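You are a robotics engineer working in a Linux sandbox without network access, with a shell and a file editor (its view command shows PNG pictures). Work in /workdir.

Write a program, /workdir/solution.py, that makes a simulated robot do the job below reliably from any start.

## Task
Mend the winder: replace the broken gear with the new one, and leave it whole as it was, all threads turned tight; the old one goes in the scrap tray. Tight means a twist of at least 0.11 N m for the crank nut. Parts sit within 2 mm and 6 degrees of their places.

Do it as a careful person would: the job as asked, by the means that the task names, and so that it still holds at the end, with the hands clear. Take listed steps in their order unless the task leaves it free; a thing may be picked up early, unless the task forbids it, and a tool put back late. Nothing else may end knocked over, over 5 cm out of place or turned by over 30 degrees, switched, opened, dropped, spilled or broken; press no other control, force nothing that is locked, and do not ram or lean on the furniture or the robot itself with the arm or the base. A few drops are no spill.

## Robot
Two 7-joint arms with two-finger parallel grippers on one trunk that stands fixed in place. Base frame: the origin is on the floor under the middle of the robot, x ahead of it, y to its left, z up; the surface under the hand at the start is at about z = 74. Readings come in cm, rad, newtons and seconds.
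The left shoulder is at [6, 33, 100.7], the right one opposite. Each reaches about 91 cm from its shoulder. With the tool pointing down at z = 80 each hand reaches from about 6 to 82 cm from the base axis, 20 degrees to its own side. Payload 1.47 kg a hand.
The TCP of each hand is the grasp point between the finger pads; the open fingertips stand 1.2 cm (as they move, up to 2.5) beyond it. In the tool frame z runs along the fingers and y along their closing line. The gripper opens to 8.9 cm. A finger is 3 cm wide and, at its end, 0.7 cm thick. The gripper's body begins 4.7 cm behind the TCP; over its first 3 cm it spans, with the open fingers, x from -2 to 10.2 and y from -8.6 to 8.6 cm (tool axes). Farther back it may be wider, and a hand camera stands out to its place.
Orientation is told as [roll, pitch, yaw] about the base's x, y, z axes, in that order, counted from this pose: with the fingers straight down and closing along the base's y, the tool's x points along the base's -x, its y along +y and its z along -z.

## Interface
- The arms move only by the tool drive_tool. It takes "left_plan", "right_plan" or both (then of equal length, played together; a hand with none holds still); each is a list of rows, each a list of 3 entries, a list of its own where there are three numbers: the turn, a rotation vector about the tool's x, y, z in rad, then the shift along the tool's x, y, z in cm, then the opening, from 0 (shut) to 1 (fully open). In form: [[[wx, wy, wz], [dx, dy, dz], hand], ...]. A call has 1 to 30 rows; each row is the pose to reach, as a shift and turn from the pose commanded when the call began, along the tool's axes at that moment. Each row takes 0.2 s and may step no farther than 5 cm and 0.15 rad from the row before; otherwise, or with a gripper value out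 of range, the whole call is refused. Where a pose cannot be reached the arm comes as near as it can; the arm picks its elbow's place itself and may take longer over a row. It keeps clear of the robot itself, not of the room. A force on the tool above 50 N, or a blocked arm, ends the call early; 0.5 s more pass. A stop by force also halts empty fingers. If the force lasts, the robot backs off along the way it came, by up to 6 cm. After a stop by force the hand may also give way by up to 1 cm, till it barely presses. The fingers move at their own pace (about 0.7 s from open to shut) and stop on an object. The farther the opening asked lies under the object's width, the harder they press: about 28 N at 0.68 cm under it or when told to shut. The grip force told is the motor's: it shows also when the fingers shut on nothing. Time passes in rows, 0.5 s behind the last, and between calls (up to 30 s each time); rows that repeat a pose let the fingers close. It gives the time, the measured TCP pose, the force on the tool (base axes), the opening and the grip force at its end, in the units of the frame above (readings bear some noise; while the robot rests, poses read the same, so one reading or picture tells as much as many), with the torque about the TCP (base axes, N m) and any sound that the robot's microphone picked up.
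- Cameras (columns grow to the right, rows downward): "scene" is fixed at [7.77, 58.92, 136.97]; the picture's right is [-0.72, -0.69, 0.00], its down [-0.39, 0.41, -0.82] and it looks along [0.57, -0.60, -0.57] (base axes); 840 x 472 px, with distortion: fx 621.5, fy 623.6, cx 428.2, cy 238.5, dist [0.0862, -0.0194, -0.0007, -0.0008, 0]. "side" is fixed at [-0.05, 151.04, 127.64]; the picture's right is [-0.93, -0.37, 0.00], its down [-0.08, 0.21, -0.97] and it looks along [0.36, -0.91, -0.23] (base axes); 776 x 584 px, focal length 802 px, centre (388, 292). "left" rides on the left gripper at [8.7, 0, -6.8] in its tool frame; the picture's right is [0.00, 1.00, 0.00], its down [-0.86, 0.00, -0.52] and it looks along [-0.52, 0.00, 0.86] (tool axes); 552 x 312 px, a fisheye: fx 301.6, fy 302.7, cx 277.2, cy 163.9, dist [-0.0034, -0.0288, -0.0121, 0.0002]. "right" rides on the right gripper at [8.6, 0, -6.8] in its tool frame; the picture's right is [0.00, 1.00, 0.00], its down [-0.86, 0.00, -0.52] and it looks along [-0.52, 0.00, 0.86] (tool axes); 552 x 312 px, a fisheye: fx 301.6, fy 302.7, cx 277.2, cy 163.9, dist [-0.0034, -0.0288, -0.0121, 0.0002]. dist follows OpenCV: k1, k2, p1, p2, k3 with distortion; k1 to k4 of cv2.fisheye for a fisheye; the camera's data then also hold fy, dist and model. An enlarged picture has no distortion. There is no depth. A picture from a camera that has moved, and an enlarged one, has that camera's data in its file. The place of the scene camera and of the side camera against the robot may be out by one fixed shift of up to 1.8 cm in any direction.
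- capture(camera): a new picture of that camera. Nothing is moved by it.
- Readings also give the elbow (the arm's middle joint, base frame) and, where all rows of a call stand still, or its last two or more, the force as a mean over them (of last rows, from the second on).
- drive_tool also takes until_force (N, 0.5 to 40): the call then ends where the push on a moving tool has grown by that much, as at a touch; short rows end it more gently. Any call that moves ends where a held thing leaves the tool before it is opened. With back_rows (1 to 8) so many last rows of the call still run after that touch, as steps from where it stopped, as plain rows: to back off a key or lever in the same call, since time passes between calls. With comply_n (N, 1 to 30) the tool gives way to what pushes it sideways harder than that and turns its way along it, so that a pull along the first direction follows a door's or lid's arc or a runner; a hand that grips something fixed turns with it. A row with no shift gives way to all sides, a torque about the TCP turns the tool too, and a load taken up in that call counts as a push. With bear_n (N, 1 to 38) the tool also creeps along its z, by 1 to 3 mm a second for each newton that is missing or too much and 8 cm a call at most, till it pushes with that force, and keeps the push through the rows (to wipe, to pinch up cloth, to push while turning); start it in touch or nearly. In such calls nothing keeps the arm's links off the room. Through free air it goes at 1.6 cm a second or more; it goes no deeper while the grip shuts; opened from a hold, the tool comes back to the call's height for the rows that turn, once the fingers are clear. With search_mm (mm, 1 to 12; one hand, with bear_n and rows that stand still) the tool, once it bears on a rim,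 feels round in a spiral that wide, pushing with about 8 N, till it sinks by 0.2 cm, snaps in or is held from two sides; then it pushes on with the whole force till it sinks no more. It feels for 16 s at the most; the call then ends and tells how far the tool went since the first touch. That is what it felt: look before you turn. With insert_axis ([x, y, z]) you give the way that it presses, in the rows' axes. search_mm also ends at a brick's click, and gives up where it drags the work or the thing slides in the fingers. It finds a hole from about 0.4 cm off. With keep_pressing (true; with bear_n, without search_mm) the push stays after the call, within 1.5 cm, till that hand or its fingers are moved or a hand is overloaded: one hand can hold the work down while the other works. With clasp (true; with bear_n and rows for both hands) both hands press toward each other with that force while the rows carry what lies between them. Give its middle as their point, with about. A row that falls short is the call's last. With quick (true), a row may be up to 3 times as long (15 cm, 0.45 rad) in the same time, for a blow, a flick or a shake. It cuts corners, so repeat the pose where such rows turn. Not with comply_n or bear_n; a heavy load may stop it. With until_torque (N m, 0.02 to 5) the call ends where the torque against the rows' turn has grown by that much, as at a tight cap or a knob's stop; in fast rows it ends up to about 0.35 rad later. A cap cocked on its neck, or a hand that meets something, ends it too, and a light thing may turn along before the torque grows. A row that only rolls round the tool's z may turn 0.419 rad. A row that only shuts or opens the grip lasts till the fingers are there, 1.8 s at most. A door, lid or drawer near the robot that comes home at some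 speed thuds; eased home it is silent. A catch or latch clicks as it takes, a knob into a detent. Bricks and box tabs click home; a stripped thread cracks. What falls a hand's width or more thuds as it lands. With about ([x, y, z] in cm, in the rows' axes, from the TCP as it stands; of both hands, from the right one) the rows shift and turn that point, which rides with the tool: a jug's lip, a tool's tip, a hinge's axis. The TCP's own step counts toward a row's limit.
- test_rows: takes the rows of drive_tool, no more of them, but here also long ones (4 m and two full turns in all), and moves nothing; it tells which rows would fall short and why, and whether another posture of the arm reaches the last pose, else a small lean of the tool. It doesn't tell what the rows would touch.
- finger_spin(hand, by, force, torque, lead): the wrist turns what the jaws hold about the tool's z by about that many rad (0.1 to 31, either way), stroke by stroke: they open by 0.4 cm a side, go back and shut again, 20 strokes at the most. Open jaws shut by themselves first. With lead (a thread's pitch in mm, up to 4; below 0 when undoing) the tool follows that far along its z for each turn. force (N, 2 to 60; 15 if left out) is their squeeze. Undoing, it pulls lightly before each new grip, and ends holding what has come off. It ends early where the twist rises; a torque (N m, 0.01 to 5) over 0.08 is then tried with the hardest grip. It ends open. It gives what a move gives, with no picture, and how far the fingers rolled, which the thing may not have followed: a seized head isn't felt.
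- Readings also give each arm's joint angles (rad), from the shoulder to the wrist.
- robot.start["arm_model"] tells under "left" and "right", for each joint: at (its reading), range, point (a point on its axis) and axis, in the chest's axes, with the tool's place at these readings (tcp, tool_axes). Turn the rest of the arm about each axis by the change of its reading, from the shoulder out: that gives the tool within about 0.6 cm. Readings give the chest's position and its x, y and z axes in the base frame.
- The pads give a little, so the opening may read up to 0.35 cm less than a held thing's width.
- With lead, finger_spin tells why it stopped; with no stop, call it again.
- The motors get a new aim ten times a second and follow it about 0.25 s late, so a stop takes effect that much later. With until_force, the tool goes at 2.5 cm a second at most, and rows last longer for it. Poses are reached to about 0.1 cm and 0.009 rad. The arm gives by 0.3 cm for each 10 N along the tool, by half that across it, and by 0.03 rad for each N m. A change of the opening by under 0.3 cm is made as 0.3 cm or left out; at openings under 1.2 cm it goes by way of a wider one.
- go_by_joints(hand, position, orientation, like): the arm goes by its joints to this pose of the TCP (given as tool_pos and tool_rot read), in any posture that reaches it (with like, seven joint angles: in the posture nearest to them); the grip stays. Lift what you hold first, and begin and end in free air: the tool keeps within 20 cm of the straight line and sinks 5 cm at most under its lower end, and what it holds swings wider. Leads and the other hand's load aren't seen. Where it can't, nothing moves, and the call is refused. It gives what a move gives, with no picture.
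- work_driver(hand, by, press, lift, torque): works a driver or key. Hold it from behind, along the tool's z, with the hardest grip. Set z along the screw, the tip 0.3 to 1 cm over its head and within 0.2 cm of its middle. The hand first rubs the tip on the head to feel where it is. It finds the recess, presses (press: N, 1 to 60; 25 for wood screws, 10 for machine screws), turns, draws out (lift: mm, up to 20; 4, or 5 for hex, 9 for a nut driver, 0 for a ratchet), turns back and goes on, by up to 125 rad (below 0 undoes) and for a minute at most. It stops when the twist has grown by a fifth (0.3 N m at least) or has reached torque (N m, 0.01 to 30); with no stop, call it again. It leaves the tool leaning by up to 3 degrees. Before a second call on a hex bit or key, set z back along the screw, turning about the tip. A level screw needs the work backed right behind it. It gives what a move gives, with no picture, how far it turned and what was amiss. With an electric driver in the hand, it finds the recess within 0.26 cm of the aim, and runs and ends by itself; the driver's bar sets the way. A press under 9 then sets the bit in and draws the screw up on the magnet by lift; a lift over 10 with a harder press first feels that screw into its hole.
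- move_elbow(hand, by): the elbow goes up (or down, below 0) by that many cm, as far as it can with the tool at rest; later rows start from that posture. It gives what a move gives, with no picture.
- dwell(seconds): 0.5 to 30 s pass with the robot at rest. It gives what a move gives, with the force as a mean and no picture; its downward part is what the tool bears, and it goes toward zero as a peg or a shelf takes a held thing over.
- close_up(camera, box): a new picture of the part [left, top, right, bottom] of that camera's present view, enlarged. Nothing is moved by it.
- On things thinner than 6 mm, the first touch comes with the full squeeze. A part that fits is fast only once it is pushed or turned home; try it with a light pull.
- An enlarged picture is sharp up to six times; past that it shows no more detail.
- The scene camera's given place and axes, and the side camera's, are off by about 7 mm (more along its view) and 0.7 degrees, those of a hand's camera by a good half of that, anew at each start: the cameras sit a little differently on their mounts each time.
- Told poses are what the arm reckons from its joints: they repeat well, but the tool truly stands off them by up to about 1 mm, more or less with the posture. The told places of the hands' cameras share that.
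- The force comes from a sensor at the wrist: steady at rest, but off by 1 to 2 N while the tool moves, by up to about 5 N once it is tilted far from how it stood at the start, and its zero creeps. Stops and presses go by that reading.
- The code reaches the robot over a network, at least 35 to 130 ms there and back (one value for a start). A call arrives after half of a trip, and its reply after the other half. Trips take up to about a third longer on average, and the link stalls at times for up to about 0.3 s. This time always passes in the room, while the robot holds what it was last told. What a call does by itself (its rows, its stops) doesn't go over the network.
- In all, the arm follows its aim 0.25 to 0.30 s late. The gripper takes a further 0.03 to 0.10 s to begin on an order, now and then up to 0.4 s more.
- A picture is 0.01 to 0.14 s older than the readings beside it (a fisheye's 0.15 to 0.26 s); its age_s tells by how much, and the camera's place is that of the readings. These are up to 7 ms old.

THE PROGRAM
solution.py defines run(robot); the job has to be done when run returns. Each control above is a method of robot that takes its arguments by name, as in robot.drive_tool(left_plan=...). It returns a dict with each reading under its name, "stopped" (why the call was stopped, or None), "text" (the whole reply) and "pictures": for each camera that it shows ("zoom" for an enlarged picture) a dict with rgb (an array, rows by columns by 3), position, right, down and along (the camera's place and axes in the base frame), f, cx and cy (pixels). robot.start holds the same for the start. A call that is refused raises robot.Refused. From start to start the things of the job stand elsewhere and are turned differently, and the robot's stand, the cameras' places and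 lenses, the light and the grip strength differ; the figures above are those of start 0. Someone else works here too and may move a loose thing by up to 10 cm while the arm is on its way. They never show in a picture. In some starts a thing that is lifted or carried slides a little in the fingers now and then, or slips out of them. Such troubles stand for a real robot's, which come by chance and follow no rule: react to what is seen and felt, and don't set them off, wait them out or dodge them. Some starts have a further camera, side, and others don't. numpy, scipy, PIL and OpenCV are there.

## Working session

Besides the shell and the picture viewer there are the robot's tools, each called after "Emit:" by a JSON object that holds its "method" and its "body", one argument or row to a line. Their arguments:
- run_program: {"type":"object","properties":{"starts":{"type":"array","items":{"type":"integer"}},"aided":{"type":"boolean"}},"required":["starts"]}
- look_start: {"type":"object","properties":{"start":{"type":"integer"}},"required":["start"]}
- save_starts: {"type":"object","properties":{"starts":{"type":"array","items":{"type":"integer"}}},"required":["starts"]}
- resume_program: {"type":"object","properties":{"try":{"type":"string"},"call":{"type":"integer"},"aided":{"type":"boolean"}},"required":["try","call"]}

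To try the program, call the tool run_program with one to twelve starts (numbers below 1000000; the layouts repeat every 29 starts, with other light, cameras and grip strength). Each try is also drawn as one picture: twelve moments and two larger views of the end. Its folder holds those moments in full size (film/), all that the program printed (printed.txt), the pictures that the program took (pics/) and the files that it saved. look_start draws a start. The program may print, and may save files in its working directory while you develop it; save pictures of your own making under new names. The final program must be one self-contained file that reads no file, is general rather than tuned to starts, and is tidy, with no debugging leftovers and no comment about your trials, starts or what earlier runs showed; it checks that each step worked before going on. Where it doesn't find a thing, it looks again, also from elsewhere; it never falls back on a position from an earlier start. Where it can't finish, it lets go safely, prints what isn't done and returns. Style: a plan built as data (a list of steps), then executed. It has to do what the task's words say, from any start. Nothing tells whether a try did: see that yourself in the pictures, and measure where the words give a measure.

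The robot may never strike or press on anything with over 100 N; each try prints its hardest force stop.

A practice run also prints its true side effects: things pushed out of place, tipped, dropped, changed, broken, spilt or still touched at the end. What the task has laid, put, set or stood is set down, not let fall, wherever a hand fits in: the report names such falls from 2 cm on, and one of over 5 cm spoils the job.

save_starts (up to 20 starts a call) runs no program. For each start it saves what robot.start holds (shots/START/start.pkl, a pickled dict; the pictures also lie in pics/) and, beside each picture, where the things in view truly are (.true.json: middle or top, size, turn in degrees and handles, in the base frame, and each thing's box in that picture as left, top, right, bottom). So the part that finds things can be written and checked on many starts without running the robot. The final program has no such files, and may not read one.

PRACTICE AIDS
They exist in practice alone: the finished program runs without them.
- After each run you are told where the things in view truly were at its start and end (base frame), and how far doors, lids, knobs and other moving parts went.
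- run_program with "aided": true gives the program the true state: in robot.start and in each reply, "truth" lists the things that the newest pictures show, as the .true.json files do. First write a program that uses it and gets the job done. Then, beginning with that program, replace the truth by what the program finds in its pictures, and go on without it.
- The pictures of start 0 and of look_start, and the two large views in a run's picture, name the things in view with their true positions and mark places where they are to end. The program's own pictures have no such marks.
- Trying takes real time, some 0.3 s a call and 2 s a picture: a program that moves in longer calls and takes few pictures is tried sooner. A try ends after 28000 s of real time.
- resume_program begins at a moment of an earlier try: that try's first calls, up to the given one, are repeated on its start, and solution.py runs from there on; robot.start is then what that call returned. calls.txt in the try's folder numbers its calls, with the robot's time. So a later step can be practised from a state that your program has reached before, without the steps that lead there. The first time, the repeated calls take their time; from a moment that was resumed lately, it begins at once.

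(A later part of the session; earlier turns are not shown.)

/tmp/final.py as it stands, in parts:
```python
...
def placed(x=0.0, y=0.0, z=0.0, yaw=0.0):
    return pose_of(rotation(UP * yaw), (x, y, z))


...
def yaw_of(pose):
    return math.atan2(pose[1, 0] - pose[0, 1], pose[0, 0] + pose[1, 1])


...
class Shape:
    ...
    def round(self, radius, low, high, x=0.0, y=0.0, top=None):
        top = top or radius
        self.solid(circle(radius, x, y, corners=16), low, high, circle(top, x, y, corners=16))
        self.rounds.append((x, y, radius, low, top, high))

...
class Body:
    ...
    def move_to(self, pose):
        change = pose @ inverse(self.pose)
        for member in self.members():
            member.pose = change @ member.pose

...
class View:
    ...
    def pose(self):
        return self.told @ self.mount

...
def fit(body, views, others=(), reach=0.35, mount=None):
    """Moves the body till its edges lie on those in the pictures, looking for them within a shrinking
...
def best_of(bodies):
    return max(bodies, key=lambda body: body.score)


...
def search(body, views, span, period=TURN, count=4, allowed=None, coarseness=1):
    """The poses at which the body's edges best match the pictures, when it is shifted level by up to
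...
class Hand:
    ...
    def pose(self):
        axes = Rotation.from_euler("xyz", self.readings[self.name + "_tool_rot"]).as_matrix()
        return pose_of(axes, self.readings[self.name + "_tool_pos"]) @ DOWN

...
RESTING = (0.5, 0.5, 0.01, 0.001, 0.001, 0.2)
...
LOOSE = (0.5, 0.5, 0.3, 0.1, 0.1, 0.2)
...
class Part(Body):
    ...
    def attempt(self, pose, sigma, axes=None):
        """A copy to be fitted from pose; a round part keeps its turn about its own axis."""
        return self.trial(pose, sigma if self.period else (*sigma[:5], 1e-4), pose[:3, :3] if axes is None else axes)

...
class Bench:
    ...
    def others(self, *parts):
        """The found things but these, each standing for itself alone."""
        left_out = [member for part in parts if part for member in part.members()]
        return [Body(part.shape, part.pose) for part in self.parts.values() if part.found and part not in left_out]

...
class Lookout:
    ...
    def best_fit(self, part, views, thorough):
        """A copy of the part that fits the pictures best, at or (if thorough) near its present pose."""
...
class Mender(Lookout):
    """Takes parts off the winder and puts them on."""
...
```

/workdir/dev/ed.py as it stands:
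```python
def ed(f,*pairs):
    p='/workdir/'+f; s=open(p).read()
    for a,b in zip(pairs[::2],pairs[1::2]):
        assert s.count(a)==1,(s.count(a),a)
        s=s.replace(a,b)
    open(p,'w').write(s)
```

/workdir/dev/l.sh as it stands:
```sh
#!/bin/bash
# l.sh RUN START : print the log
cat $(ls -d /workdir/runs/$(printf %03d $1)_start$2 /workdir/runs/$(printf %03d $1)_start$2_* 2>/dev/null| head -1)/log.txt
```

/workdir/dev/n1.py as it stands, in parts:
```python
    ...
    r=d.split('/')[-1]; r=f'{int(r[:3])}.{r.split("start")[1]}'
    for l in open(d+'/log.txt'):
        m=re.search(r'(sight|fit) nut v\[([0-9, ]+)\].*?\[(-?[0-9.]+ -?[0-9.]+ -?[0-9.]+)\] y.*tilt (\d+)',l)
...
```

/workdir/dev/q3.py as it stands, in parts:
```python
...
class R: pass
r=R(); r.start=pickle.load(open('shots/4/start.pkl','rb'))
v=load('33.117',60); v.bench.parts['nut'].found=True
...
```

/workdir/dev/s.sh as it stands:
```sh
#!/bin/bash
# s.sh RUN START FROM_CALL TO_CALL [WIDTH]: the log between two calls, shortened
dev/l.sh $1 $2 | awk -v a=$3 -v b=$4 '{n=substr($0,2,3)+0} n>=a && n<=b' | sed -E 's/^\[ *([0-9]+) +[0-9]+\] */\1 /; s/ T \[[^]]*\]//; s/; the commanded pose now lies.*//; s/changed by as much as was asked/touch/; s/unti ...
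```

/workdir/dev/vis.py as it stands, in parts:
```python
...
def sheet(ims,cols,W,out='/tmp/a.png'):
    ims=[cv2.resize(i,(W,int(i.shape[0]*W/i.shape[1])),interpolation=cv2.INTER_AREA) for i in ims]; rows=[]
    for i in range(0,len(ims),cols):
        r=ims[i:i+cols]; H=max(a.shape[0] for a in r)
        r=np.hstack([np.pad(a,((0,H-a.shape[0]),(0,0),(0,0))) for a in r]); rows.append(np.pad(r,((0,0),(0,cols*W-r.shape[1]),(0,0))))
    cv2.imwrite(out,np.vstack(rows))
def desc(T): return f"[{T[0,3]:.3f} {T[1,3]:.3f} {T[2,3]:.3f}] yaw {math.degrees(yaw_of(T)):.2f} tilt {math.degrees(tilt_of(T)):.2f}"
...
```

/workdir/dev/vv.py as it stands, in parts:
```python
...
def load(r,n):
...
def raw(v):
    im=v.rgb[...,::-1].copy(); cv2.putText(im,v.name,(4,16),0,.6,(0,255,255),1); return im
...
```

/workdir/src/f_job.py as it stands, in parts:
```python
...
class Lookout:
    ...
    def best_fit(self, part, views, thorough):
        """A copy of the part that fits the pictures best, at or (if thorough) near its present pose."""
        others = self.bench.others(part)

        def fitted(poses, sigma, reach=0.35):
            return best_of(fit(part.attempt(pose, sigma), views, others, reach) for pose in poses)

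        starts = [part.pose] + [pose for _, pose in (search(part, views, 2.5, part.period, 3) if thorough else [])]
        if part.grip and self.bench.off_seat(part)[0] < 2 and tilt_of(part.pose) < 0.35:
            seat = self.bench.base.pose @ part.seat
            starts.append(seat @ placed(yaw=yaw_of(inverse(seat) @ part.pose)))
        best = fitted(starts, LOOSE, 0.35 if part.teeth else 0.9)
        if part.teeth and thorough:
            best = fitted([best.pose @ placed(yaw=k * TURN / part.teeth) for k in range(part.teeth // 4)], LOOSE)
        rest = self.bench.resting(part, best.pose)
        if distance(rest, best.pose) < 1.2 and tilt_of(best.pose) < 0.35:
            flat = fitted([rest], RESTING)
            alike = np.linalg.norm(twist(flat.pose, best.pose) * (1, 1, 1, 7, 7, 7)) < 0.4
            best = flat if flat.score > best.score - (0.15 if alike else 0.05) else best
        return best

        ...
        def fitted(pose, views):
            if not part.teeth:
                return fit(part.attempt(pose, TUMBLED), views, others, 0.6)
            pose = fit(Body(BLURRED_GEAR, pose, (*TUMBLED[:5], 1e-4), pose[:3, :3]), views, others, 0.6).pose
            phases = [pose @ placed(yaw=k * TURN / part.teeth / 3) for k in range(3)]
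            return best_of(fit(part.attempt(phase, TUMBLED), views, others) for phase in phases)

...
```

```bash
cd /workdir; cat > dev/f.sh <<'EOF'
#!/bin/bash
dev/s.sh $1 $2 $3 $4 260 | grep -v "fit in s" | sed -E 's/ J \[[^]]*\]?//; s/, .insert_axis[^]]*\]//' | cut -c1-${5:-165}
EOF
chmod +x dev/f.sh; dev/f.sh 39 133 176 233
```

```text
176 . l 1  -> [72.71, 32.27, 81.41] [0.007, -0.001, -1.634] F [-0.7, -0.2, -0.4] o 2.75  
177 . l 11 {'uf': 5} -> [72.75, 32.33, 77.78] [0.01, 0.0, -1.63] F [-0.6, 0.1, -0.8] o 2.75  
178 . l 1  -> [72.76, 32.32, 77.79] [0.01, 0.0, -1.63] F [-0.7, -0.1, -0.8] o 1.01  
178 lift left guard
179 . l 3 {'uf': 9} -> [72.76, 32.31, 78.82] [0.01, 0.0, -1.63] F [-0.7, -0.4, -1.8] o 1.01  
179 insert left
179 line_up left
180 . l 18  -> [69.66, 15.08, 85.25] [0.0, 0.004, -2.842] F [-1.0, 0.0, -1.4] o 1.01  
180 see_held left winder
181 fit winder v[41] (False,) score 0.52 n253 flat [71.05 10.72 74.84] y-74.3 t0.0 0.3s
181 = guard [71.15 10.52 82.18] y-72.2 t0.1 seat [0.22 4.3  0.  ]
182 . l 1  -> [69.76, 15.27, 85.22] [-0.002, 0.004, -2.878] F [-0.6, 0.0, -1.8] o 1.01  
183 . l 1  -> [69.76, 15.28, 85.21] [-0.002, 0.004, -2.878] F [-0.5, -0.2, -1.7] o 1.01  
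183 see_held left winder
184 fit winder v[42] (False,) score 0.50 n257 free [71.51 10.72 74.59] y-72.8 t4.5 0.3s
184 = guard [71.09 10.67 82.14] y-74.3 t0.2 seat [0.16 4.5  0.08]
185 . l 1  -> [69.6, 15.32, 84.78] [0.016, 0.079, -2.854] F [-0.8, -0.6, -0.9] o 1.01  
186 . l 1  -> [69.61, 15.28, 84.83] [0.016, 0.077, -2.855] F [-0.6, -0.4, -0.9] o 1.01  
186 see_held left winder
187 fit winder v[43] (False,) score 0.65 n205 free [71.62 10.74 74.35] y-72.8 t8.6 0.3s
187 = guard [71.26 10.72 81.85] y-73.0 t4.3 seat [0.77 4.42 0.08]
188 . l 1  -> [69.34, 15.18, 84.53] [0.022, 0.154, -2.848] F [-0.4, -0.4, -0.8] o 1.01  
189 . l 1  -> [69.29, 15.13, 84.57] [0.023, 0.152, -2.848] F [-0.8, -0.6, -0.9] o 1.01  
190 . l 3 {'uf': 3} -> [69.3, 15.08, 84.12] [0.017, 0.157, -2.85] F [-0.8, -0.4, -0.7] o 1.01  
191 . l 29 {'uf': 3} -> [69.29, 15.16, 82.13] [0.014, 0.154, -2.85] F [-1.4, 0.0, 0.1] o 1.01 row 17: F touch
192 . l 1 {'bear_n': 5, 'search_mm': 2} -> [69.2, 15.13, 81.35] [0.012, 0.135, -2.85] F [-0.9, -1.1, -0.2] o 1.01 row 1: it sank and bears 
193 . l 11 {'uf': 3} -> [69.19, 15.14, 81.35] [0.01, 0.135, -2.85] F [-0.9, -0.5, 0.1] o 1.01 row 3: F touch
194 . l 1 {'bear_n': 5, 'search_mm': 2} -> [69.21, 15.07, 81.06] [0.005, 0.116, -2.88] F [-2.4, -0.7, 3.2] o 1.07  the left tool went since
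195 . l 9 {'uf': 3} -> [69.21, 15.06, 81.05] [0.004, 0.115, -2.869] F [-0.6, -0.8, 0.2] o 1.05 row 3: F touch
195 lift left guard
196 . l 10 {'uf': 9} -> [69.22, 15.06, 84.7] [0.002, 0.127, -2.895] F [-0.8, 0.2, -0.9] o 1.01  
196 line_up left
197 . l 3  -> [69.32, 15.09, 84.58] [0.016, 0.156, -2.862] F [-1.1, -0.4, -1.1] o 1.01  
197 see_held left winder
198 fit winder v[44] (False,) score 0.61 n131 free [71.40 10.74 74.36] y-73.1 t8.9 0.2s
198 = guard [71.21 10.58 81.62] y-73.4 t5.4 seat [0.94 4.15 0.06]
199 . l 1  -> [68.83, 15.28, 84.33] [0.04, 0.218, -2.858] F [-1.0, -0.5, -1.2] o 1.01  
200 . l 1  -> [68.84, 15.28, 84.35] [0.04, 0.216, -2.858] F [-1.2, -0.6, -1.0] o 1.01  
200 see_held left winder
201 fit winder v[45] (False,) score 0.71 n136 flat [70.93 10.59 74.84] y-73.8 t0.0 0.2s
201 = guard [70.90 10.75 81.55] y-73.4 t9.1 seat [0.16 3.66 0.16]
202 . l 2  -> [69.32, 15.11, 85.22] [-0.002, 0.067, -2.873] F [-0.9, -0.2, -1.3] o 1.01  
203 . l 1  -> [69.32, 15.11, 85.21] [-0.002, 0.065, -2.873] F [-1.0, 0.1, -1.3] o 1.01  
203 see_held left winder
204 fit winder v[46] (False,) score 0.64 n227 free [71.37 10.65 74.61] y-73.4 t6.3 0.2s
204 = guard [70.88 10.56 82.13] y-74.0 t0.2 seat [0.33 4.49 0.11]
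205 . l 1  -> [69.15, 15.26, 84.83] [0.026, 0.171, -2.862] F [-1.2, -0.1, -1.3] o 1.01  
206 . l 1  -> [69.13, 15.21, 84.82] [0.026, 0.169, -2.864] F [-1.2, -0.3, -1.3] o 1.01  
207 . l 3 {'uf': 3} -> [69.1, 15.18, 84.24] [0.024, 0.169, -2.864] F [-1.2, -0.2, -0.8] o 1.01  
208 . l 28 {'uf': 3} -> [69.13, 15.17, 81.92] [0.019, 0.166, -2.866] F [-1.2, -0.3, 0.0] o 1.01 row 19: F touch
209 . l 1 {'bear_n': 5, 'search_mm': 2} -> [68.98, 15.06, 81.2] [0.025, 0.154, -2.862] F [0.8, -0.1, 0.1] o 1.01 row 1: it sank and bears 
210 . l 8 {'uf': 3} -> [68.97, 15.07, 81.2] [0.026, 0.153, -2.863] F [-0.4, -0.3, 0.6] o 1.01 row 3: F touch
211 . l 1 {'bear_n': 5, 'search_mm': 2} -> [68.84, 14.99, 81.08] [0.031, 0.152, -2.918] F [-5.1, -2.3, 6.7] o 1.11  the left tool went sin
212 . l 8 {'uf': 3} -> [68.85, 14.96, 81.04] [0.03, 0.145, -2.904] F [-0.2, -2.6, 0.3] o 1.07 row 4: F touch
212 lift left guard
213 . l 10 {'uf': 9} -> [69.03, 15.18, 84.78] [0.03, 0.157, -2.931] F [-0.8, -0.3, -1.4] o 1.01  
213 line_up left
214 . l 3  -> [69.16, 15.34, 84.79] [0.021, 0.168, -2.873] F [-0.6, -0.2, -1.3] o 1.01  
214 see_held left winder
215 fit winder v[47] (False,) score 0.54 n108 flat [70.69 10.72 74.84] y-76.0 t0.0 0.2s
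215 = guard [71.06 10.79 81.85] y-74.2 t4.0 seat [0.38 3.96 0.07]
216 . l 2  -> [69.15, 15.35, 85.31] [-0.016, 0.108, -2.918] F [-0.8, -0.5, -1.0] o 1.01  
217 . l 1  -> [69.17, 15.37, 85.31] [-0.016, 0.108, -2.916] F [-0.8, -0.5, -1.0] o 1.01  
217 see_held left winder
218 fit winder v[48] (False,) score 0.66 n180 free [70.89 10.53 74.61] y-75.7 t3.5 0.2s
218 = guard [70.69 10.82 82.16] y-76.4 t0.2 seat [0.38 4.5  0.06]
219 . l 1  -> [69.03, 15.17, 84.98] [-0.003, 0.17, -2.904] F [-1.1, -0.5, -1.1] o 1.01  
220 . l 1  -> [69.0, 15.13, 84.9] [-0.002, 0.17, -2.906] F [-0.8, 0.1, -0.9] o 1.01  
220 see_held left winder
221 fit winder v[49] (False,) score 0.60 n137 flat [70.70 10.58 74.84] y-76.0 t0.0 0.2s
221 = guard [70.76 10.60 81.85] y-75.9 t3.5 seat [0.06 3.96 0.06]
222 . l 1  -> [69.13, 15.09, 85.31] [-0.019, 0.113, -2.911] F [-0.4, -0.6, -1.0] o 1.01  
223 . l 1  -> [69.13, 15.09, 85.32] [-0.019, 0.115, -2.913] F [-0.6, -0.5, -1.1] o 1.01  
224 . l 3 {'uf': 3} -> [69.13, 15.11, 84.77] [-0.019, 0.113, -2.913] F [-0.8, -0.4, -0.8] o 1.01  
225 . l 29 {'uf': 3} -> [69.13, 15.1, 81.65] [-0.019, 0.113, -2.913] F [-1.8, -0.5, -0.1] o 1.01 row 24: F touch
226 . l 1 {'bear_n': 5, 'search_mm': 2} -> [68.98, 15.04, 80.95] [-0.016, 0.112, -2.899] F [-1.8, 0.1, 0.6] o 1.01 row 1: it sank and bears a
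227 . l 3 {'uf': 3} -> [68.98, 15.04, 80.95] [-0.014, 0.112, -2.899] F [-0.6, -0.4, -0.1] o 1.01 row 3: F touch
227 release left guard
228 . l 1  -> [68.98, 15.04, 80.94] [-0.014, 0.112, -2.899] F [-1.1, -0.2, -0.2] o 2.83  
229 . l 5  -> [68.87, 15.06, 85.41] [-0.014, 0.112, -2.899] F [-0.8, 0.2, -0.7] o 2.83  
229 = guard [70.59 10.52 77.81] y-75.4 t0.3 seat [ 0.12 -0.08  0.  ]
229 review guard
230 . l 11  -> [71.82, 18.26, 94.55] [-0.002, 0.0, -2.114] F [-0.6, -0.2, -0.1] o 2.83  
232 . l 13  -> [66.91, 17.73, 94.55] [-0.002, -0.002, -0.803] F [-0.5, -0.2, -0.2] o 2.83  
233 fit winder v[50, 51] (False,) score 0.62 n1158 flat [70.57 10.39 74.83] y-75.9 t0.1 0.6s
233 fit guard v[50, 51] (False,) score 0.77 n726 free [70.58 10.37 77.95] y-75.7 t0.3 0.4s
233 = guard [70.58 10.37 77.95] y-75.7 t0.3 seat [0.03 0.07 0.  ]
233 carry_out  crank
233 review crank
233 = crank [62.45 -2.56 74.84] y-4.2 t0.0 seat [15.28 -3.79  0.  ]
233 choose_grasp crank 
233 approach left crank 
```

```bash
cd /workdir; ls runs/039_start133/o04[0-9]*; python - <<'EOF'
exec(open('/workdir/dev/vv.py').read().split("if __name__")[0])
ims=[cv2.imread(f'runs/039_start133/o0{n}_winder.jpg') for n in (41,42,45,46)]
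sheet(ims,2,640)
EOF
```

```text
runs/039_start133/o040_guard.jpg
runs/039_start133/o041_see_held.jpg
runs/039_start133/o041_winder.jpg
runs/039_start133/o042_see_held.jpg
runs/039_start133/o042_winder.jpg
runs/039_start133/o043_see_held.jpg
runs/039_start133/o043_winder.jpg
runs/039_start133/o044_see_held.jpg
runs/039_start133/o044_winder.jpg
runs/039_start133/o045_see_held.jpg
runs/039_start133/o045_winder.jpg
runs/039_start133/o046_see_held.jpg
runs/039_start133/o046_winder.jpg
runs/039_start133/o047_see_held.jpg
runs/039_start133/o047_winder.jpg
runs/039_start133/o048_see_held.jpg
runs/039_start133/o048_winder.jpg
runs/039_start133/o049_see_held.jpg
runs/039_start133/o049_winder.jpg
```

View /tmp/a.png

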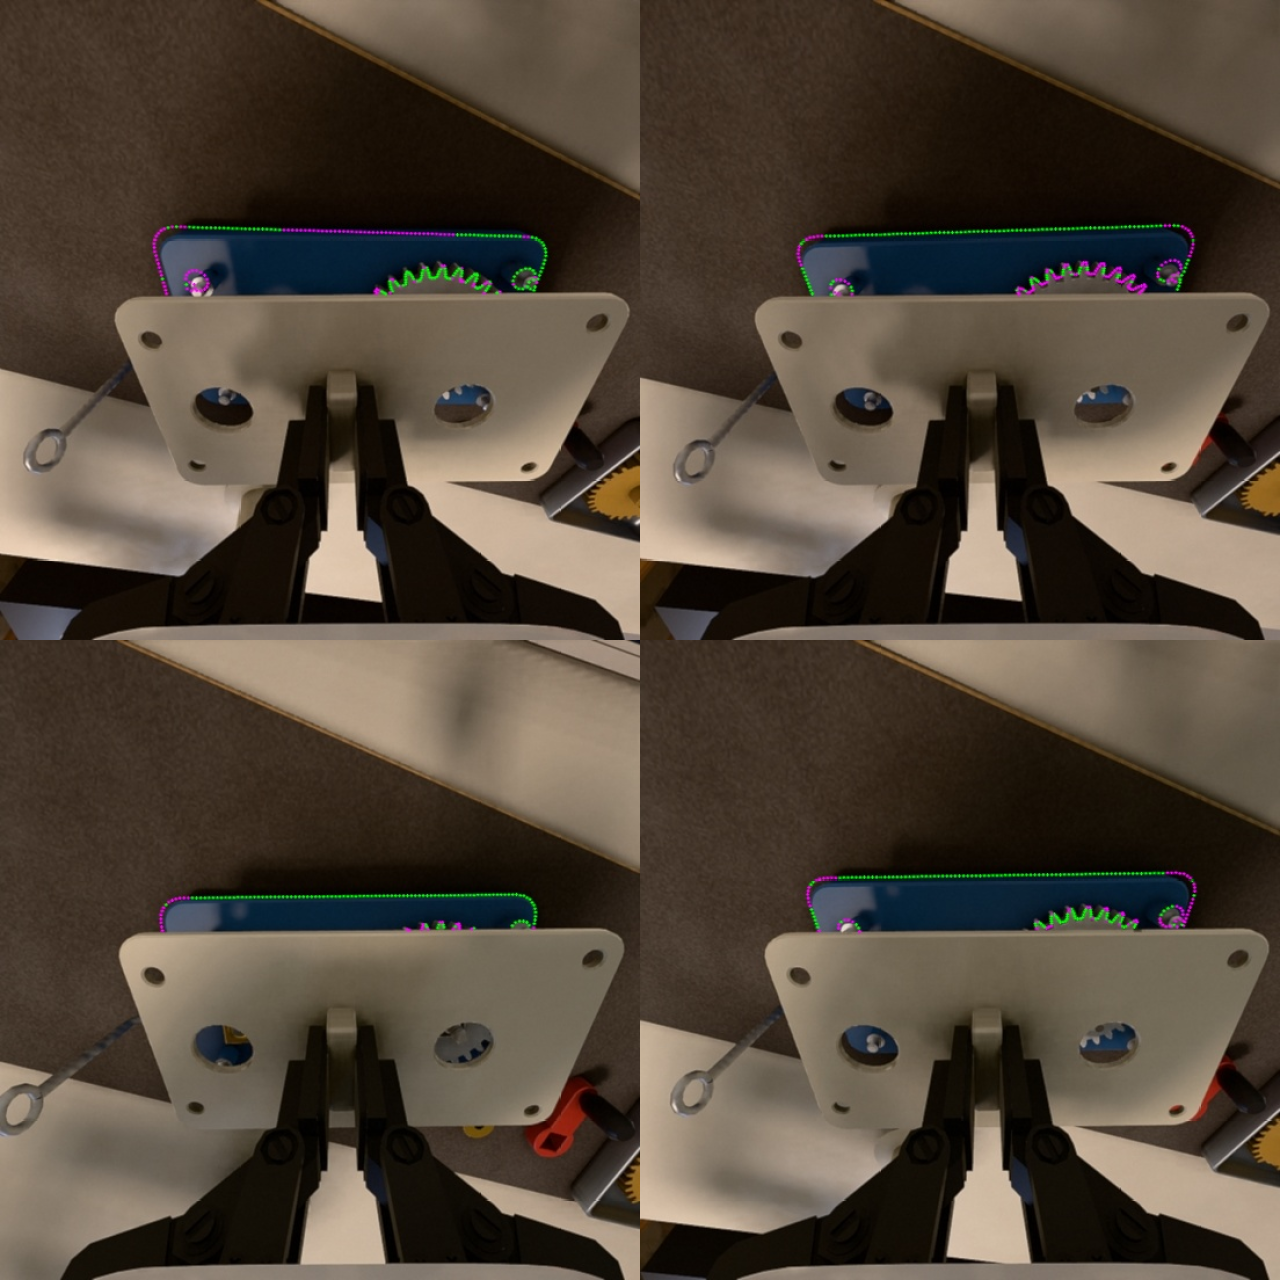

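```bash
cd /workdir; cat src/c_vision.py
```

```text
# ------------------------------------------------------------------ pictures, fitting and searching

HUES = {
    "red": lambda r, g, b: r > 1.9 * g,
    "yellow": lambda r, g, b: (g > 1.7 * b) & (r < 1.7 * g),
    "pale": lambda r, g, b: (g > 80) & (g > 0.88 * b) & (g < 1.55 * b) & (r < 1.3 * g),
    "any": lambda r, g, b: r > 0,
}
MOUNT_SIGMA = (0.2, 0.2, 0.2, 0.002, 0.002, 0.002)


class Body:
    """A shape at a pose. Its riders move with it. Sigma tells how far a fit may move it along and
    about the given axes; score is the share of its visible edges that the last fit found, but at
    most twice their share in any one picture."""

    def __init__(self, shape, pose=np.eye(4), sigma=None, axes=np.eye(3), riders=()):
        self.shape, self.pose = shape, pose.copy()
        self.sigma, self.axes = sigma, axes
        self.riders = list(riders)
        self.score = self.seen = 0.0

    @property
    def evidence(self):
        """How many more of its edge points were found than chance would give."""
        return self.seen * (self.score - 0.3)

    def members(self):
        return [self, *self.riders]

    def corners(self):
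        return np.vstack([apply(body.pose, corners) for body in self.members() for corners, _ in body.shape.solids])

    def middle(self):
        corners = self.corners()
        return (corners.min(axis=0) + corners.max(axis=0)) / 2

    def move_to(self, pose):
        change = pose @ inverse(self.pose)
        for member in self.members():
            member.pose = change @ member.pose

    def trial(self, pose, sigma=None, axes=np.eye(3)):
        """A copy of it at another pose."""
        copy = Body(self.shape, self.pose, sigma, axes, [Body(rider.shape, rider.pose) for rider in self.riders])
        copy.move_to(pose)
        return copy

    def holds(self, points, margin=0.0):
        """Which points lie inside it."""
        return self.hides(points, points, margin)

    def hides(self, points, eye, margin=-0.02):
        hidden = np.zeros(len(points), bool)
        for member in self.members():
            into = inverse(member.pose)
            hidden |= member.shape.hides(apply(into, points), apply(into, eye), margin)
        return hidden

    def edges(self, eye):
        """The edge points that it does not hide from eye itself, and their tangents."""
        points, tangents = [], []
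        for member in self.members():
            own_points, own_tangents = member.shape.edges(apply(inverse(member.pose), eye))
            points.append(apply(member.pose, own_points))
            tangents.append(own_tangents @ member.pose[:3, :3].T)
        points, tangents = np.vstack(points), np.vstack(tangents)
        shown = ~self.hides(points, eye)
        return points[shown], tangents[shown]


class View:
    """One picture of a hand's camera. The mount is the camera's true place within its told one."""

    def __init__(self, picture, told, mount, fingers):
        self.rgb = np.asarray(picture["rgb"])
        self.tones = cv2.GaussianBlur(np.sqrt(self.rgb.astype(np.float32) / 255 + 0.02), (0, 0), 0.8)
        self.grain = max(float(np.median(np.linalg.norm(np.diff(self.tones, axis=1), axis=2))), 0.0012)
        self.focal = np.array([picture["f"], picture.get("fy", picture["f"])])
        self.centre = np.array([picture["cx"], picture["cy"]]) - 0.5
        self.fisheye = picture["dist"] if picture.get("model") == "fisheye" else None
        self.told, self.mount, self.fingers = told, mount, fingers
        covered = np.zeros(self.rgb.shape[:2], np.uint8)
        for corners, _ in fingers.shape.solids:
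            cv2.fillConvexPoly(covered, cv2.convexHull(self.project(apply(fingers.pose, corners)).astype(np.int32)), 1)
        self.open = cv2.erode(1 - covered, np.ones((7, 7)), borderValue=0).astype(np.float32)

    @property
    def pose(self):
        return self.told @ self.mount

    @property
    def eye(self):
        return self.pose[:3, 3]

    def project(self, points):
        local = apply(inverse(self.pose), points)
        if self.fisheye is None:
            plane = np.clip(local[..., :2] / np.maximum(local[..., 2:], 1e-3), -8, 8)
        else:
            radius = np.linalg.norm(local[..., :2], axis=-1, keepdims=True) + 1e-9
            angle = np.minimum(np.arctan2(radius, local[..., 2:]), 1.35)
            bend = 1 + sum(k * angle ** (2 * i + 2) for i, k in enumerate(self.fisheye))
            plane = local[..., :2] / radius * angle * bend
        return plane * self.focal + self.centre

    def sample(self, image, pixels):
        return cv2.remap(image, pixels.astype(np.float32), None, cv2.INTER_LINEAR, borderMode=cv2.BORDER_REPLICATE)

    def shows(self, points, others=()):
        pixels = self.project(points)
        shown = np.all((pixels > 4) & (pixels < np.array(self.rgb.shape[1::-1]) - 5), axis=1)
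        for body, margin in [(self.fingers, 0.06)] + [(body, 0.0) for body in others]:
            shown[shown] = ~body.hides(points[shown], self.eye, margin)
        return shown

    def share(self, hue, points):
        """The share of the points (along the last axis but one) at which the picture has that hue."""
        pixels = self.project(points).reshape(-1, points.shape[-2], 2).astype(np.float32)
        colours = cv2.remap(cv2.blur(self.rgb, (3, 3)), pixels, None, cv2.INTER_LINEAR)
        return HUES[hue](*np.moveaxis(colours + 8.0, -1, 0)).mean(axis=-1).reshape(points.shape[:-2])

    def from_above(self, grid, z, cell):
        """The picture laid onto the level plane z, and which of the grid's cells it covers."""
        pixels = self.project(np.dstack([grid, np.full(grid.shape[:2], z)]))
        shrink = cell * self.focal[0] / max(self.eye[2] - z, 5.0)
        tones = cv2.GaussianBlur(self.tones, (0, 0), max(0.3 * shrink, 0.1))
        return self.sample(tones, pixels), self.sample(self.open, pixels) > 0.99

    def darkness(self, grid, z, size):
        """For each cell of a level grid, the share of the square about it that is darker than most of the picture."""
        cell = grid[0, 1, 0] - grid[0, 0, 0]
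        tones, covered = self.from_above(grid, z, cell)
        dark = covered & (tones.mean(axis=2) < 0.8 * np.median(self.tones))
        return cv2.blur(dark.astype(np.float32), (round(size / cell),) * 2)

    def match(self, points, tangents, reach):
        """For each edge point: the offset (cm) to the picture's best edge within reach across it, the
        way that offset runs in space, how clear that edge is, and the pixels to a cm."""
        pixels = self.project(points)
        jacobian = np.stack([self.project(points + 0.01 * axis) - pixels for axis in np.eye(3)], axis=2) / 0.01
        along = unit(np.einsum("nij,nj->ni", jacobian, tangents))
        across = along[:, ::-1] * (1, -1)
        gradient = np.einsum("ni,nij->nj", across, jacobian)
        scale = np.linalg.norm(gradient, axis=1) + 1e-6
        span = int(reach * np.median(scale)) + 4
        steps = np.arange(-span, span + 1)
        line = pixels[:, None] + steps[None, :, None] * across[:, None]
        side = along[:, None] * np.clip(scale * 0.04, 1, 2.5)[:, None, None]
        before, middle, after = (self.sample(self.tones, line + k * side) for k in (-1, 0, 1))
        profile = (before + middle + after) / 3
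        strength = np.linalg.norm(profile[:, 2:] - profile[:, :-2], axis=2) / 2
        skew = np.linalg.norm(after - before, axis=2)[:, 2:-2] / (2 * np.linalg.norm(side, axis=2) + 1e-6)
        low, peak, high = strength[:, :-2], strength[:, 1:-1], strength[:, 2:]
        offsets = steps[2:-2] + np.clip((high - low) / (2 * np.maximum(2 * peak - low - high, 1e-9)), -0.5, 0.5)
        clear = peak ** 2 / (peak ** 2 + (2.5 * self.grain) ** 2 + 4 * skew ** 2) * (peak >= low) * (peak > high)
        width = np.maximum(reach * scale, 1.5)[:, None]
        merit = clear * (peak / (peak.max(axis=1, keepdims=True) + 1e-9)) ** 0.3 * np.exp(-2 * (offsets / width) ** 2)
        best = (np.arange(len(points)), merit.argmax(axis=1))
        return offsets[best] / scale, unit(gradient), clear[best], scale


def fit(body, views, others=(), reach=0.35, mount=None):
    """Moves the body till its edges lie on those in the pictures, looking for them within a shrinking
    reach (cm). A camera's mount, if given, is moved too."""
    prior, axes = body.pose.copy(), np.kron(np.eye(2), body.axes)
    stiffness = np.diag(np.array([*body.sigma, *MOUNT_SIGMA], float) ** -2)
    stiffness[:6, :6] = axes @ stiffness[:6, :6] @ axes.T
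    for reach in np.geomspace(reach, 0.05, 1 + math.ceil(2 * math.log(reach / 0.05))):
        edges, total = [], 0
        for view in views:
            points, tangents = body.edges(view.eye)
            shown, total = view.shows(points, others), total + len(points)
            if shown.sum() > 2:
                edges.append((view, apply(inverse(body.pose), points[shown]), tangents[shown] @ body.pose[:3, :3]))
        for _ in range(3):
            gone = np.concatenate([twist(body.pose, prior), np.zeros(6) if mount is None else twist(mount, np.eye(4))])
            normal, pull, hits = stiffness.copy(), -stiffness @ gone, []
            for view, points, tangents in edges:
                points = apply(body.pose, points)
                offset, way, clear, scale = view.match(points, tangents @ body.pose[:3, :3].T, reach)
                width = np.maximum(reach, 1.5 / scale)
                weight = clear * np.maximum(1 - (offset / width) ** 2, 0) ** 2 / width ** 2
                camera = -view.pose[:3, :3] * (view.mount is mount)
                rows = np.hstack([way, np.cross(points - body.pose[:3, 3], way),
                                  way @ camera, np.cross(points - view.eye, way) @ camera])
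                normal += rows.T @ (rows * weight[:, None])
                pull += rows.T @ (offset * weight)
                hits.append(clear * (np.abs(offset) < np.maximum(0.04, 1.2 / scale)))
            step = np.linalg.solve(normal, pull)
            body.move_to(pose_of(rotation(step[3:6]) @ body.pose[:3, :3], body.pose[:3, 3] + step[:3]))
            body.seen = sum(map(len, hits))
            body.score = min([sum(map(np.sum, hits)) / max(body.seen, min(0.4 * total, 150 * len(views)), 1)]
                             + [2 * found.mean() for found in hits if len(found) > 0.2 * body.seen])
            if mount is not None:
                mount[:] = mount @ pose_of(rotation(step[9:]), step[6:9])
    return body


def best_of(bodies):
    return max(bodies, key=lambda body: body.score)


def edge_directions(view, grid, z, cell):
    """The doubled direction of the edges in a picture laid onto the plane z, as a complex field."""
    tones, covered = view.from_above(grid, z, cell)
    slope = cv2.Sobel(tones, cv2.CV_32F, 1, 0) + 1j * cv2.Sobel(tones, cv2.CV_32F, 0, 1)
    doubled = -np.sum(slope ** 2, axis=2)
    real, imaginary, energy = (cv2.GaussianBlur(layer * covered, (0, 0), 0.9)
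                               for layer in (doubled.real, doubled.imag, np.sum(np.abs(slope) ** 2, axis=2)))
    return (real + 1j * imaginary) / (energy + (16 * view.grain) ** 2)


def search(body, views, span, period=TURN, count=4, allowed=None, coarseness=1):
    """The poses at which the body's edges best match the pictures, when it is shifted level by up to
    span and turned about the vertical within period; each with its merit, the best first."""
    middle, cell = body.middle(), min(body.shape.cell * coarseness, max(body.shape.cell, 0.45))
    radius = np.linalg.norm((body.corners() - middle)[:, :2], axis=1).max()
    size = fft.next_fast_len(int(2 * (span + radius + 1) / cell))
    ticks = (np.arange(size) - size // 2) * cell
    grid = np.dstack(np.meshgrid(ticks + middle[0], ticks + middle[1]))
    yaws = np.arange(0, period, 1.6 * cell / radius) if period else [0.0]
    turns = [placed(*middle) @ placed(yaw=yaw) @ placed(*-middle) for yaw in yaws]
    fields, merits = {}, []
    for turn in turns:
        turned, spectrum, votes = body.trial(turn @ body.pose), 0, 0
        for view in views:
            points, tangents = turned.edges(view.eye)
            levels = np.round((points[:, 2] - middle[2]) / 2)
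            heights = middle[2] + 2 * levels
            here, ahead = (view.eye + (p - view.eye) * ((heights - view.eye[2]) / (p[:, 2] - view.eye[2]))[:, None]
                           for p in (points, points + 0.01 * tangents))
            direction = np.exp(2j * np.arctan2((ahead - here)[:, 1], (ahead - here)[:, 0]))
            column, row = np.round((here - middle)[:, :2] / cell).astype(int).T % size
            for level in np.unique(levels):
                if (view, level) not in fields:
                    fields[view, level] = fft.fft2(edge_directions(view, grid, middle[2] + 2 * level, cell))
                template, chosen = np.zeros((size, size), np.complex64), levels == level
                template[row[chosen], column[chosen]] = direction[chosen]
                spectrum = spectrum + fields[view, level] * np.conj(fft.fft2(template))
                votes += np.count_nonzero(template)
        merits.append(fft.ifft2(spectrum).real / votes)
    merits = np.array(merits) * (np.abs(grid - middle[:2]).max(axis=2) <= span)
    if allowed:
        merits *= allowed(grid)
    found = []
    for _ in range(count):
        k, row, column = np.unravel_index(merits.argmax(), merits.shape)
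        found.append((float(merits[k, row, column]), placed(ticks[column], ticks[row]) @ turns[k] @ body.pose))
        alike = np.abs(wrapped(np.array(yaws) - yaws[k], period or TURN)) < 0.15
        merits[np.ix_(alike, np.abs(ticks - ticks[row]) < 5 * cell, np.abs(ticks - ticks[column]) < 5 * cell)] = 0
    return found
```

```bash
cd /workdir; cat > dev/r1.py <<'EOF'
exec(open('/workdir/dev/vv.py').read().split("if __name__")[0])
import re
class R: pass
r=R(); r.start=pickle.load(open('shots/4/start.pkl','rb'))
M=Mender(r); M.active=M.hands[0]; M.active.calibrated=True
for d in sorted(glob.glob('runs/03[239]_start*')):
    L=open(d+'/log.txt').read().split('\n'); run=d.split('/')[1].replace('_start','.')
    for i,l in enumerate(L):
        m=re.search(r'fit winder v\[(\d+)\] \(False,\) score ([\d.]+) n(\d+) (\w+) \[(\S+) (\S+) \S+\] y(\S+)',l)
        if m and '= guard' in L[i+1]:
            n=int(m[1]); v=load(run,n); M.bench=v.bench; b=v.bench.base
            g=re.search(r'\[(\S+) (\S+) (\S+)\] y(\S+) t(\S+)',L[i+1][12:]); gd=v.bench.parts['guard']
            if float(g[5])<1.5: gd.move_to(placed(float(g[1]),float(g[2]),float(g[3]),math.radians(float(g[4]))))
            o=v.bench.others(b); p0=b.pose.copy()
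            def rel(p): q=inverse(p0)@p; return f'{q[0,3]:5.2f} {q[1,3]:5.2f} {math.degrees(yaw_of(q)):4.1f}'
            cur=M.best_fit(b,[v],False); t=fit(b.attempt(p0,RESTING),[v],o,0.15); t2=fit(b.attempt(p0,RESTING),[v],o,0.25)
            feels=0
            for l2 in L[i+1:]:
                if 'search_mm' in l2: feels+=1
                if 'release' in l2 or 'see_held' in l2: break
            print(f'{run:8} v{n} n{cur.seen:4.0f} cur {cur.score:.2f} {rel(cur.pose)} | .15 {t.score:.2f} {rel(t.pose)} | .25 {t2.score:.2f} {rel(t2.pose)} feel {feels}')
            break
EOF
python dev/r1.py
```

```text
032.104  v38 n 232 cur 0.73 -0.03  0.05  0.3 | .15 0.73 -0.04  0.06  0.3 | .25 0.73 -0.04  0.06  0.3 feel 0
032.105  v35 n 231 cur 0.58 -0.02  0.45  0.2 | .15 0.72 -0.06  0.00 -0.3 | .25 0.72 -0.06  0.00 -0.3 feel 0
032.106  v36 n 250 cur 0.55 -0.03  0.49  0.5 | .15 0.71 -0.06 -0.01  0.1 | .25 0.71 -0.06 -0.01  0.1 feel 0
032.107  v37 n 237 cur 0.45 -0.29  0.28  0.7 | .15 0.47  0.02  0.08  0.7 | .25 0.64 -0.17  0.08  0.7 feel 0
032.108  v38 n 229 cur 0.59  0.07  0.37  0.4 | .15 0.73  0.06 -0.03  0.0 | .25 0.73  0.06 -0.03  0.0 feel 0
032.109  v35 n 255 cur 0.46 -0.14  0.30 -0.2 | .15 0.78  0.04  0.02 -0.3 | .25 0.78  0.04  0.02 -0.3 feel 0
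032.110  v32 n 228 cur 0.55 -0.03  0.38  0.4 | .15 0.70 -0.03 -0.07  0.1 | .25 0.70 -0.03 -0.07  0.1 feel 0
032.111  v39 n 217 cur 0.63 -0.03  0.21 -0.1 | .15 0.50 -0.01  0.05  0.9 | .25 0.51 -0.01  0.05  0.9 feel 0
032.56   v38 n 221 cur 0.80 -0.07  0.00  0.1 | .15 0.81 -0.06  0.00  0.1 | .25 0.81 -0.06  0.00  0.1 feel 0
032.68   v46 n 234 cur 0.80  0.01  0.03 -0.0 | .15 0.80  0.02  0.03 -0.0 | .25 0.80  0.02  0.03 -0.0 feel 1
032.88   v42 n 216 cur 0.75 -0.06  0.02 -0.0 | .15 0.83 -0.03  0.01  0.0 | .25 0.83 -0.03  0.01  0.0 feel 1
032.91   v36 n 247 cur 0.48 -0.01  0.20 -0.1 | .15 0.72  0.03 -0.08 -0.1 | .25 0.72  0.03 -0.08 -0.1 feel 2
033.112  v36 n 206 cur 0.71  0.01  0.03  0.3 | .15 0.71  0.01  0.03  0.3 | .25 0.71  0.01  0.03  0.3 feel 1
033.113  v38 n 234 cur 0.79  0.03 -0.00  0.0 | .15 0.79  0.04 -0.01  0.0 | .25 0.79  0.04 -0.01  0.0 feel 1
033.115  v35 n 251 cur 0.56 -0.01  0.50  0.6 | .15 0.72 -0.06  0.10  0.3 | .25 0.72 -0.06  0.10  0.3 feel 0
033.116  v33 n 236 cur 0.59 -0.08  0.06 -1.1 | .15 0.79 -0.00  0.01  0.1 | .25 0.79 -0.00  0.01  0.1 feel 2
033.117  v47 n 230 cur 0.77  0.05 -0.03  0.1 | .15 0.62 -0.01  0.05  0.1 | .25 0.62 -0.01  0.05  0.1 feel 0
033.118  v35 n 223 cur 0.60 -0.02  0.28  0.3 | .15 0.49 -0.06  0.08 -0.1 | .25 0.48 -0.06  0.08 -0.1 feel 0
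033.119  v35 n 237 cur 0.56 -0.12  0.51  0.5 | .15 0.43 -0.10 -0.05 -0.8 | .25 0.71 -0.16  0.12  0.2 feel 0
033.120  v36 n 209 cur 0.72 -0.05 -0.03  0.2 | .15 0.64 -0.09 -0.01  0.2 | .25 0.64 -0.09 -0.01  0.2 feel 0
033.121  v48 n 233 cur 0.58  0.03  0.46  0.3 | .15 0.72  0.02 -0.04 -0.0 | .25 0.72  0.02 -0.04 -0.0 feel 0
033.122  v36 n 253 cur 0.49 -0.13  0.23  0.1 | .15 0.59 -0.09 -0.05  0.1 | .25 0.62 -0.10 -0.05  0.1 feel 0
033.123  v36 n 202 cur 0.77  0.03 -0.07  0.0 | .15 0.74  0.03 -0.07  0.0 | .25 0.74  0.03 -0.07  0.0 feel 0
039.124  v35 n 230 cur 0.78  0.03  0.04 -0.3 | .15 0.72  0.01  0.04 -0.3 | .25 0.72  0.01  0.04 -0.3 feel 1
039.125  v36 n 211 cur 0.71  0.01  0.02  0.2 | .15 0.63 -0.02  0.01  0.2 | .25 0.63 -0.02  0.01  0.2 feel 0
039.126  v52 n 232 cur 0.71  0.05  0.07  0.2 | .15 0.75  0.06  0.06  0.2 | .25 0.75  0.06  0.06  0.2 feel 1
039.127  v36 n 226 cur 0.74  0.24 -0.02 -0.1 | .15 0.45  0.05 -0.02 -0.1 | .25 0.74  0.24 -0.02 -0.1 feel 0
039.128  v40 n 350 cur 0.64 -0.08  0.07  0.5 | .15 0.64 -0.07  0.07  0.5 | .25 0.64 -0.07  0.07  0.5 feel 0
039.129  v36 n 225 cur 0.81 -0.07 -0.02  0.2 | .15 0.65 -0.13  0.05  0.3 | .25 0.65 -0.13  0.05  0.3 feel 1
039.130  v31 n 268 cur 0.46 -0.12  0.33  0.1 | .15 0.78 -0.01  0.03  0.1 | .25 0.78 -0.01  0.03  0.1 feel 0
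039.131  v36 n 224 cur 0.73 -0.07  0.00 -0.0 | .15 0.72 -0.08  0.01 -0.0 | .25 0.72 -0.08  0.01 -0.0 feel 0
039.132  v32 n 256 cur 0.57 -0.10  0.07 -1.3 | .15 0.79 -0.00  0.02  0.1 | .25 0.79 -0.00  0.02  0.1 feel 1
039.133  v41 n 252 cur 0.52 -0.21  0.06 -1.3 | .15 0.64 -0.11 -0.02  0.0 | .25 0.64 -0.11 -0.02  0.0 feel 0
039.134  v35 n 249 cur 0.56 -0.15  0.50  0.8 | .15 0.75 -0.17  0.07  0.5 | .25 0.75 -0.17  0.07  0.5 feel 0
039.135  v38 n 223 cur 0.73  0.03  0.02 -0.1 | .15 0.77  0.04  0.02 -0.1 | .25 0.77  0.04  0.02 -0.1 feel 0
```

```bash
cd /workdir; cat > /tmp/e.py <<'EOF'
exec(open('dev/ed.py').read())
ed('src/f_job.py',
'''        best = fitted(starts, LOOSE, 0.35 if part.teeth else 0.9)
''','''        freedom = LOOSE if part.grip or not self.active.calibrated else RESTING
        best = best_of(fitted(starts, freedom, reach) for reach in ([0.35] if part.teeth else [0.25, 0.9]))
''')
EOF
python /tmp/e.py; python dev/r1.py | cut -c1-48 | paste - - ; python - <<'EOF'
exec(open('/workdir/dev/vv.py').read().split("if __name__")[0])
class R: pass
r=R(); r.start=pickle.load(open('shots/4/start.pkl','rb'))
M=Mender(r); M.active=M.hands[0]; M.active.calibrated=True
for n in (41,43,44,45,46,47,49):
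    v=load('39.126',n); M.bench=v.bench; b=M.best_fit(v.bench.base,[v],True); print(n,round(b.score,2),b.seen,desc(b.pose))
sheet([raw(load('39.126',n)) for n in (43,46,47)],3,420)
EOF
```

```text
032.104  v38 n 232 cur 0.73 -0.03  0.05  0.3 | .	032.105  v35 n 213 cur 0.72 -0.08  0.01 -0.3 | .
032.106  v36 n 231 cur 0.73 -0.06 -0.01  0.1 | .	032.107  v37 n 220 cur 0.65 -0.18  0.08  0.7 | .
032.108  v38 n 216 cur 0.69  0.04 -0.03  0.0 | .	032.109  v35 n 230 cur 0.77  0.04  0.03 -0.3 | .
032.110  v32 n 207 cur 0.71 -0.02 -0.07  0.1 | .	032.111  v39 n 221 cur 0.55 -0.04  0.09 -0.3 | .
032.56   v38 n 221 cur 0.80 -0.07  0.00  0.1 | .	032.68   v46 n 234 cur 0.80  0.01  0.03 -0.0 | .
032.88   v42 n 216 cur 0.75 -0.06  0.02 -0.0 | .	032.91   v36 n 227 cur 0.71  0.03 -0.08 -0.0 | .
033.112  v36 n 206 cur 0.71  0.01  0.03  0.3 | .	033.113  v38 n 234 cur 0.79  0.03 -0.00  0.0 | .
033.115  v35 n 234 cur 0.76 -0.03  0.09  0.4 | .	033.116  v33 n 227 cur 0.80 -0.00  0.01  0.1 | .
033.117  v47 n 228 cur 0.61 -0.00  0.05  0.2 | .	033.118  v35 n 230 cur 0.49 -0.05  0.07 -0.1 | .
033.119  v35 n 226 cur 0.71 -0.16  0.12  0.2 | .	033.120  v36 n 209 cur 0.72 -0.05 -0.03  0.2 | .
033.121  v48 n 222 cur 0.74  0.02 -0.04 -0.0 | .	033.122  v36 n 229 cur 0.63 -0.11 -0.05  0.1 | .
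033.123  v36 n 202 cur 0.77  0.03 -0.07  0.0 | .	039.124  v35 n 230 cur 0.78  0.03  0.04 -0.3 | .
039.125  v36 n 211 cur 0.72  0.01  0.02  0.2 | .	039.126  v52 n 232 cur 0.71  0.05  0.07  0.2 | .
039.127  v36 n 226 cur 0.74  0.24 -0.02 -0.1 | .	039.128  v40 n 350 cur 0.64 -0.08  0.07  0.5 | .
039.129  v36 n 225 cur 0.65 -0.13  0.05  0.4 | .	039.130  v31 n 247 cur 0.75 -0.02  0.04  0.2 | .
039.131  v36 n 224 cur 0.73 -0.07  0.00 -0.0 | .	039.132  v32 n 244 cur 0.80  0.00  0.02  0.1 | .
039.133  v41 n 241 cur 0.65 -0.12 -0.02  0.0 | .	039.134  v35 n 230 cur 0.74 -0.17  0.08  0.5 | .
039.135  v38 n 223 cur 0.73  0.03  0.02 -0.1 | .	
41 0.76 928 [61.285 16.861 74.793] yaw -102.36 tilt 0.01
43 0.34 1503 [61.932 16.480 74.806] yaw -100.37 tilt 0.01
44 0.22 1165 [61.094 16.692 74.806] yaw -104.99 tilt 0.01
45 0.24 931 [61.099 16.725 74.804] yaw -105.87 tilt 0.00
46 0.18 744 [61.204 16.691 74.805] yaw -105.30 tilt 0.00
47 0.53 84 [60.344 25.560 74.780] yaw 77.07 tilt 0.06
49 0.7 1507 [62.188 16.442 74.792] yaw -98.86 tilt 0.05
```

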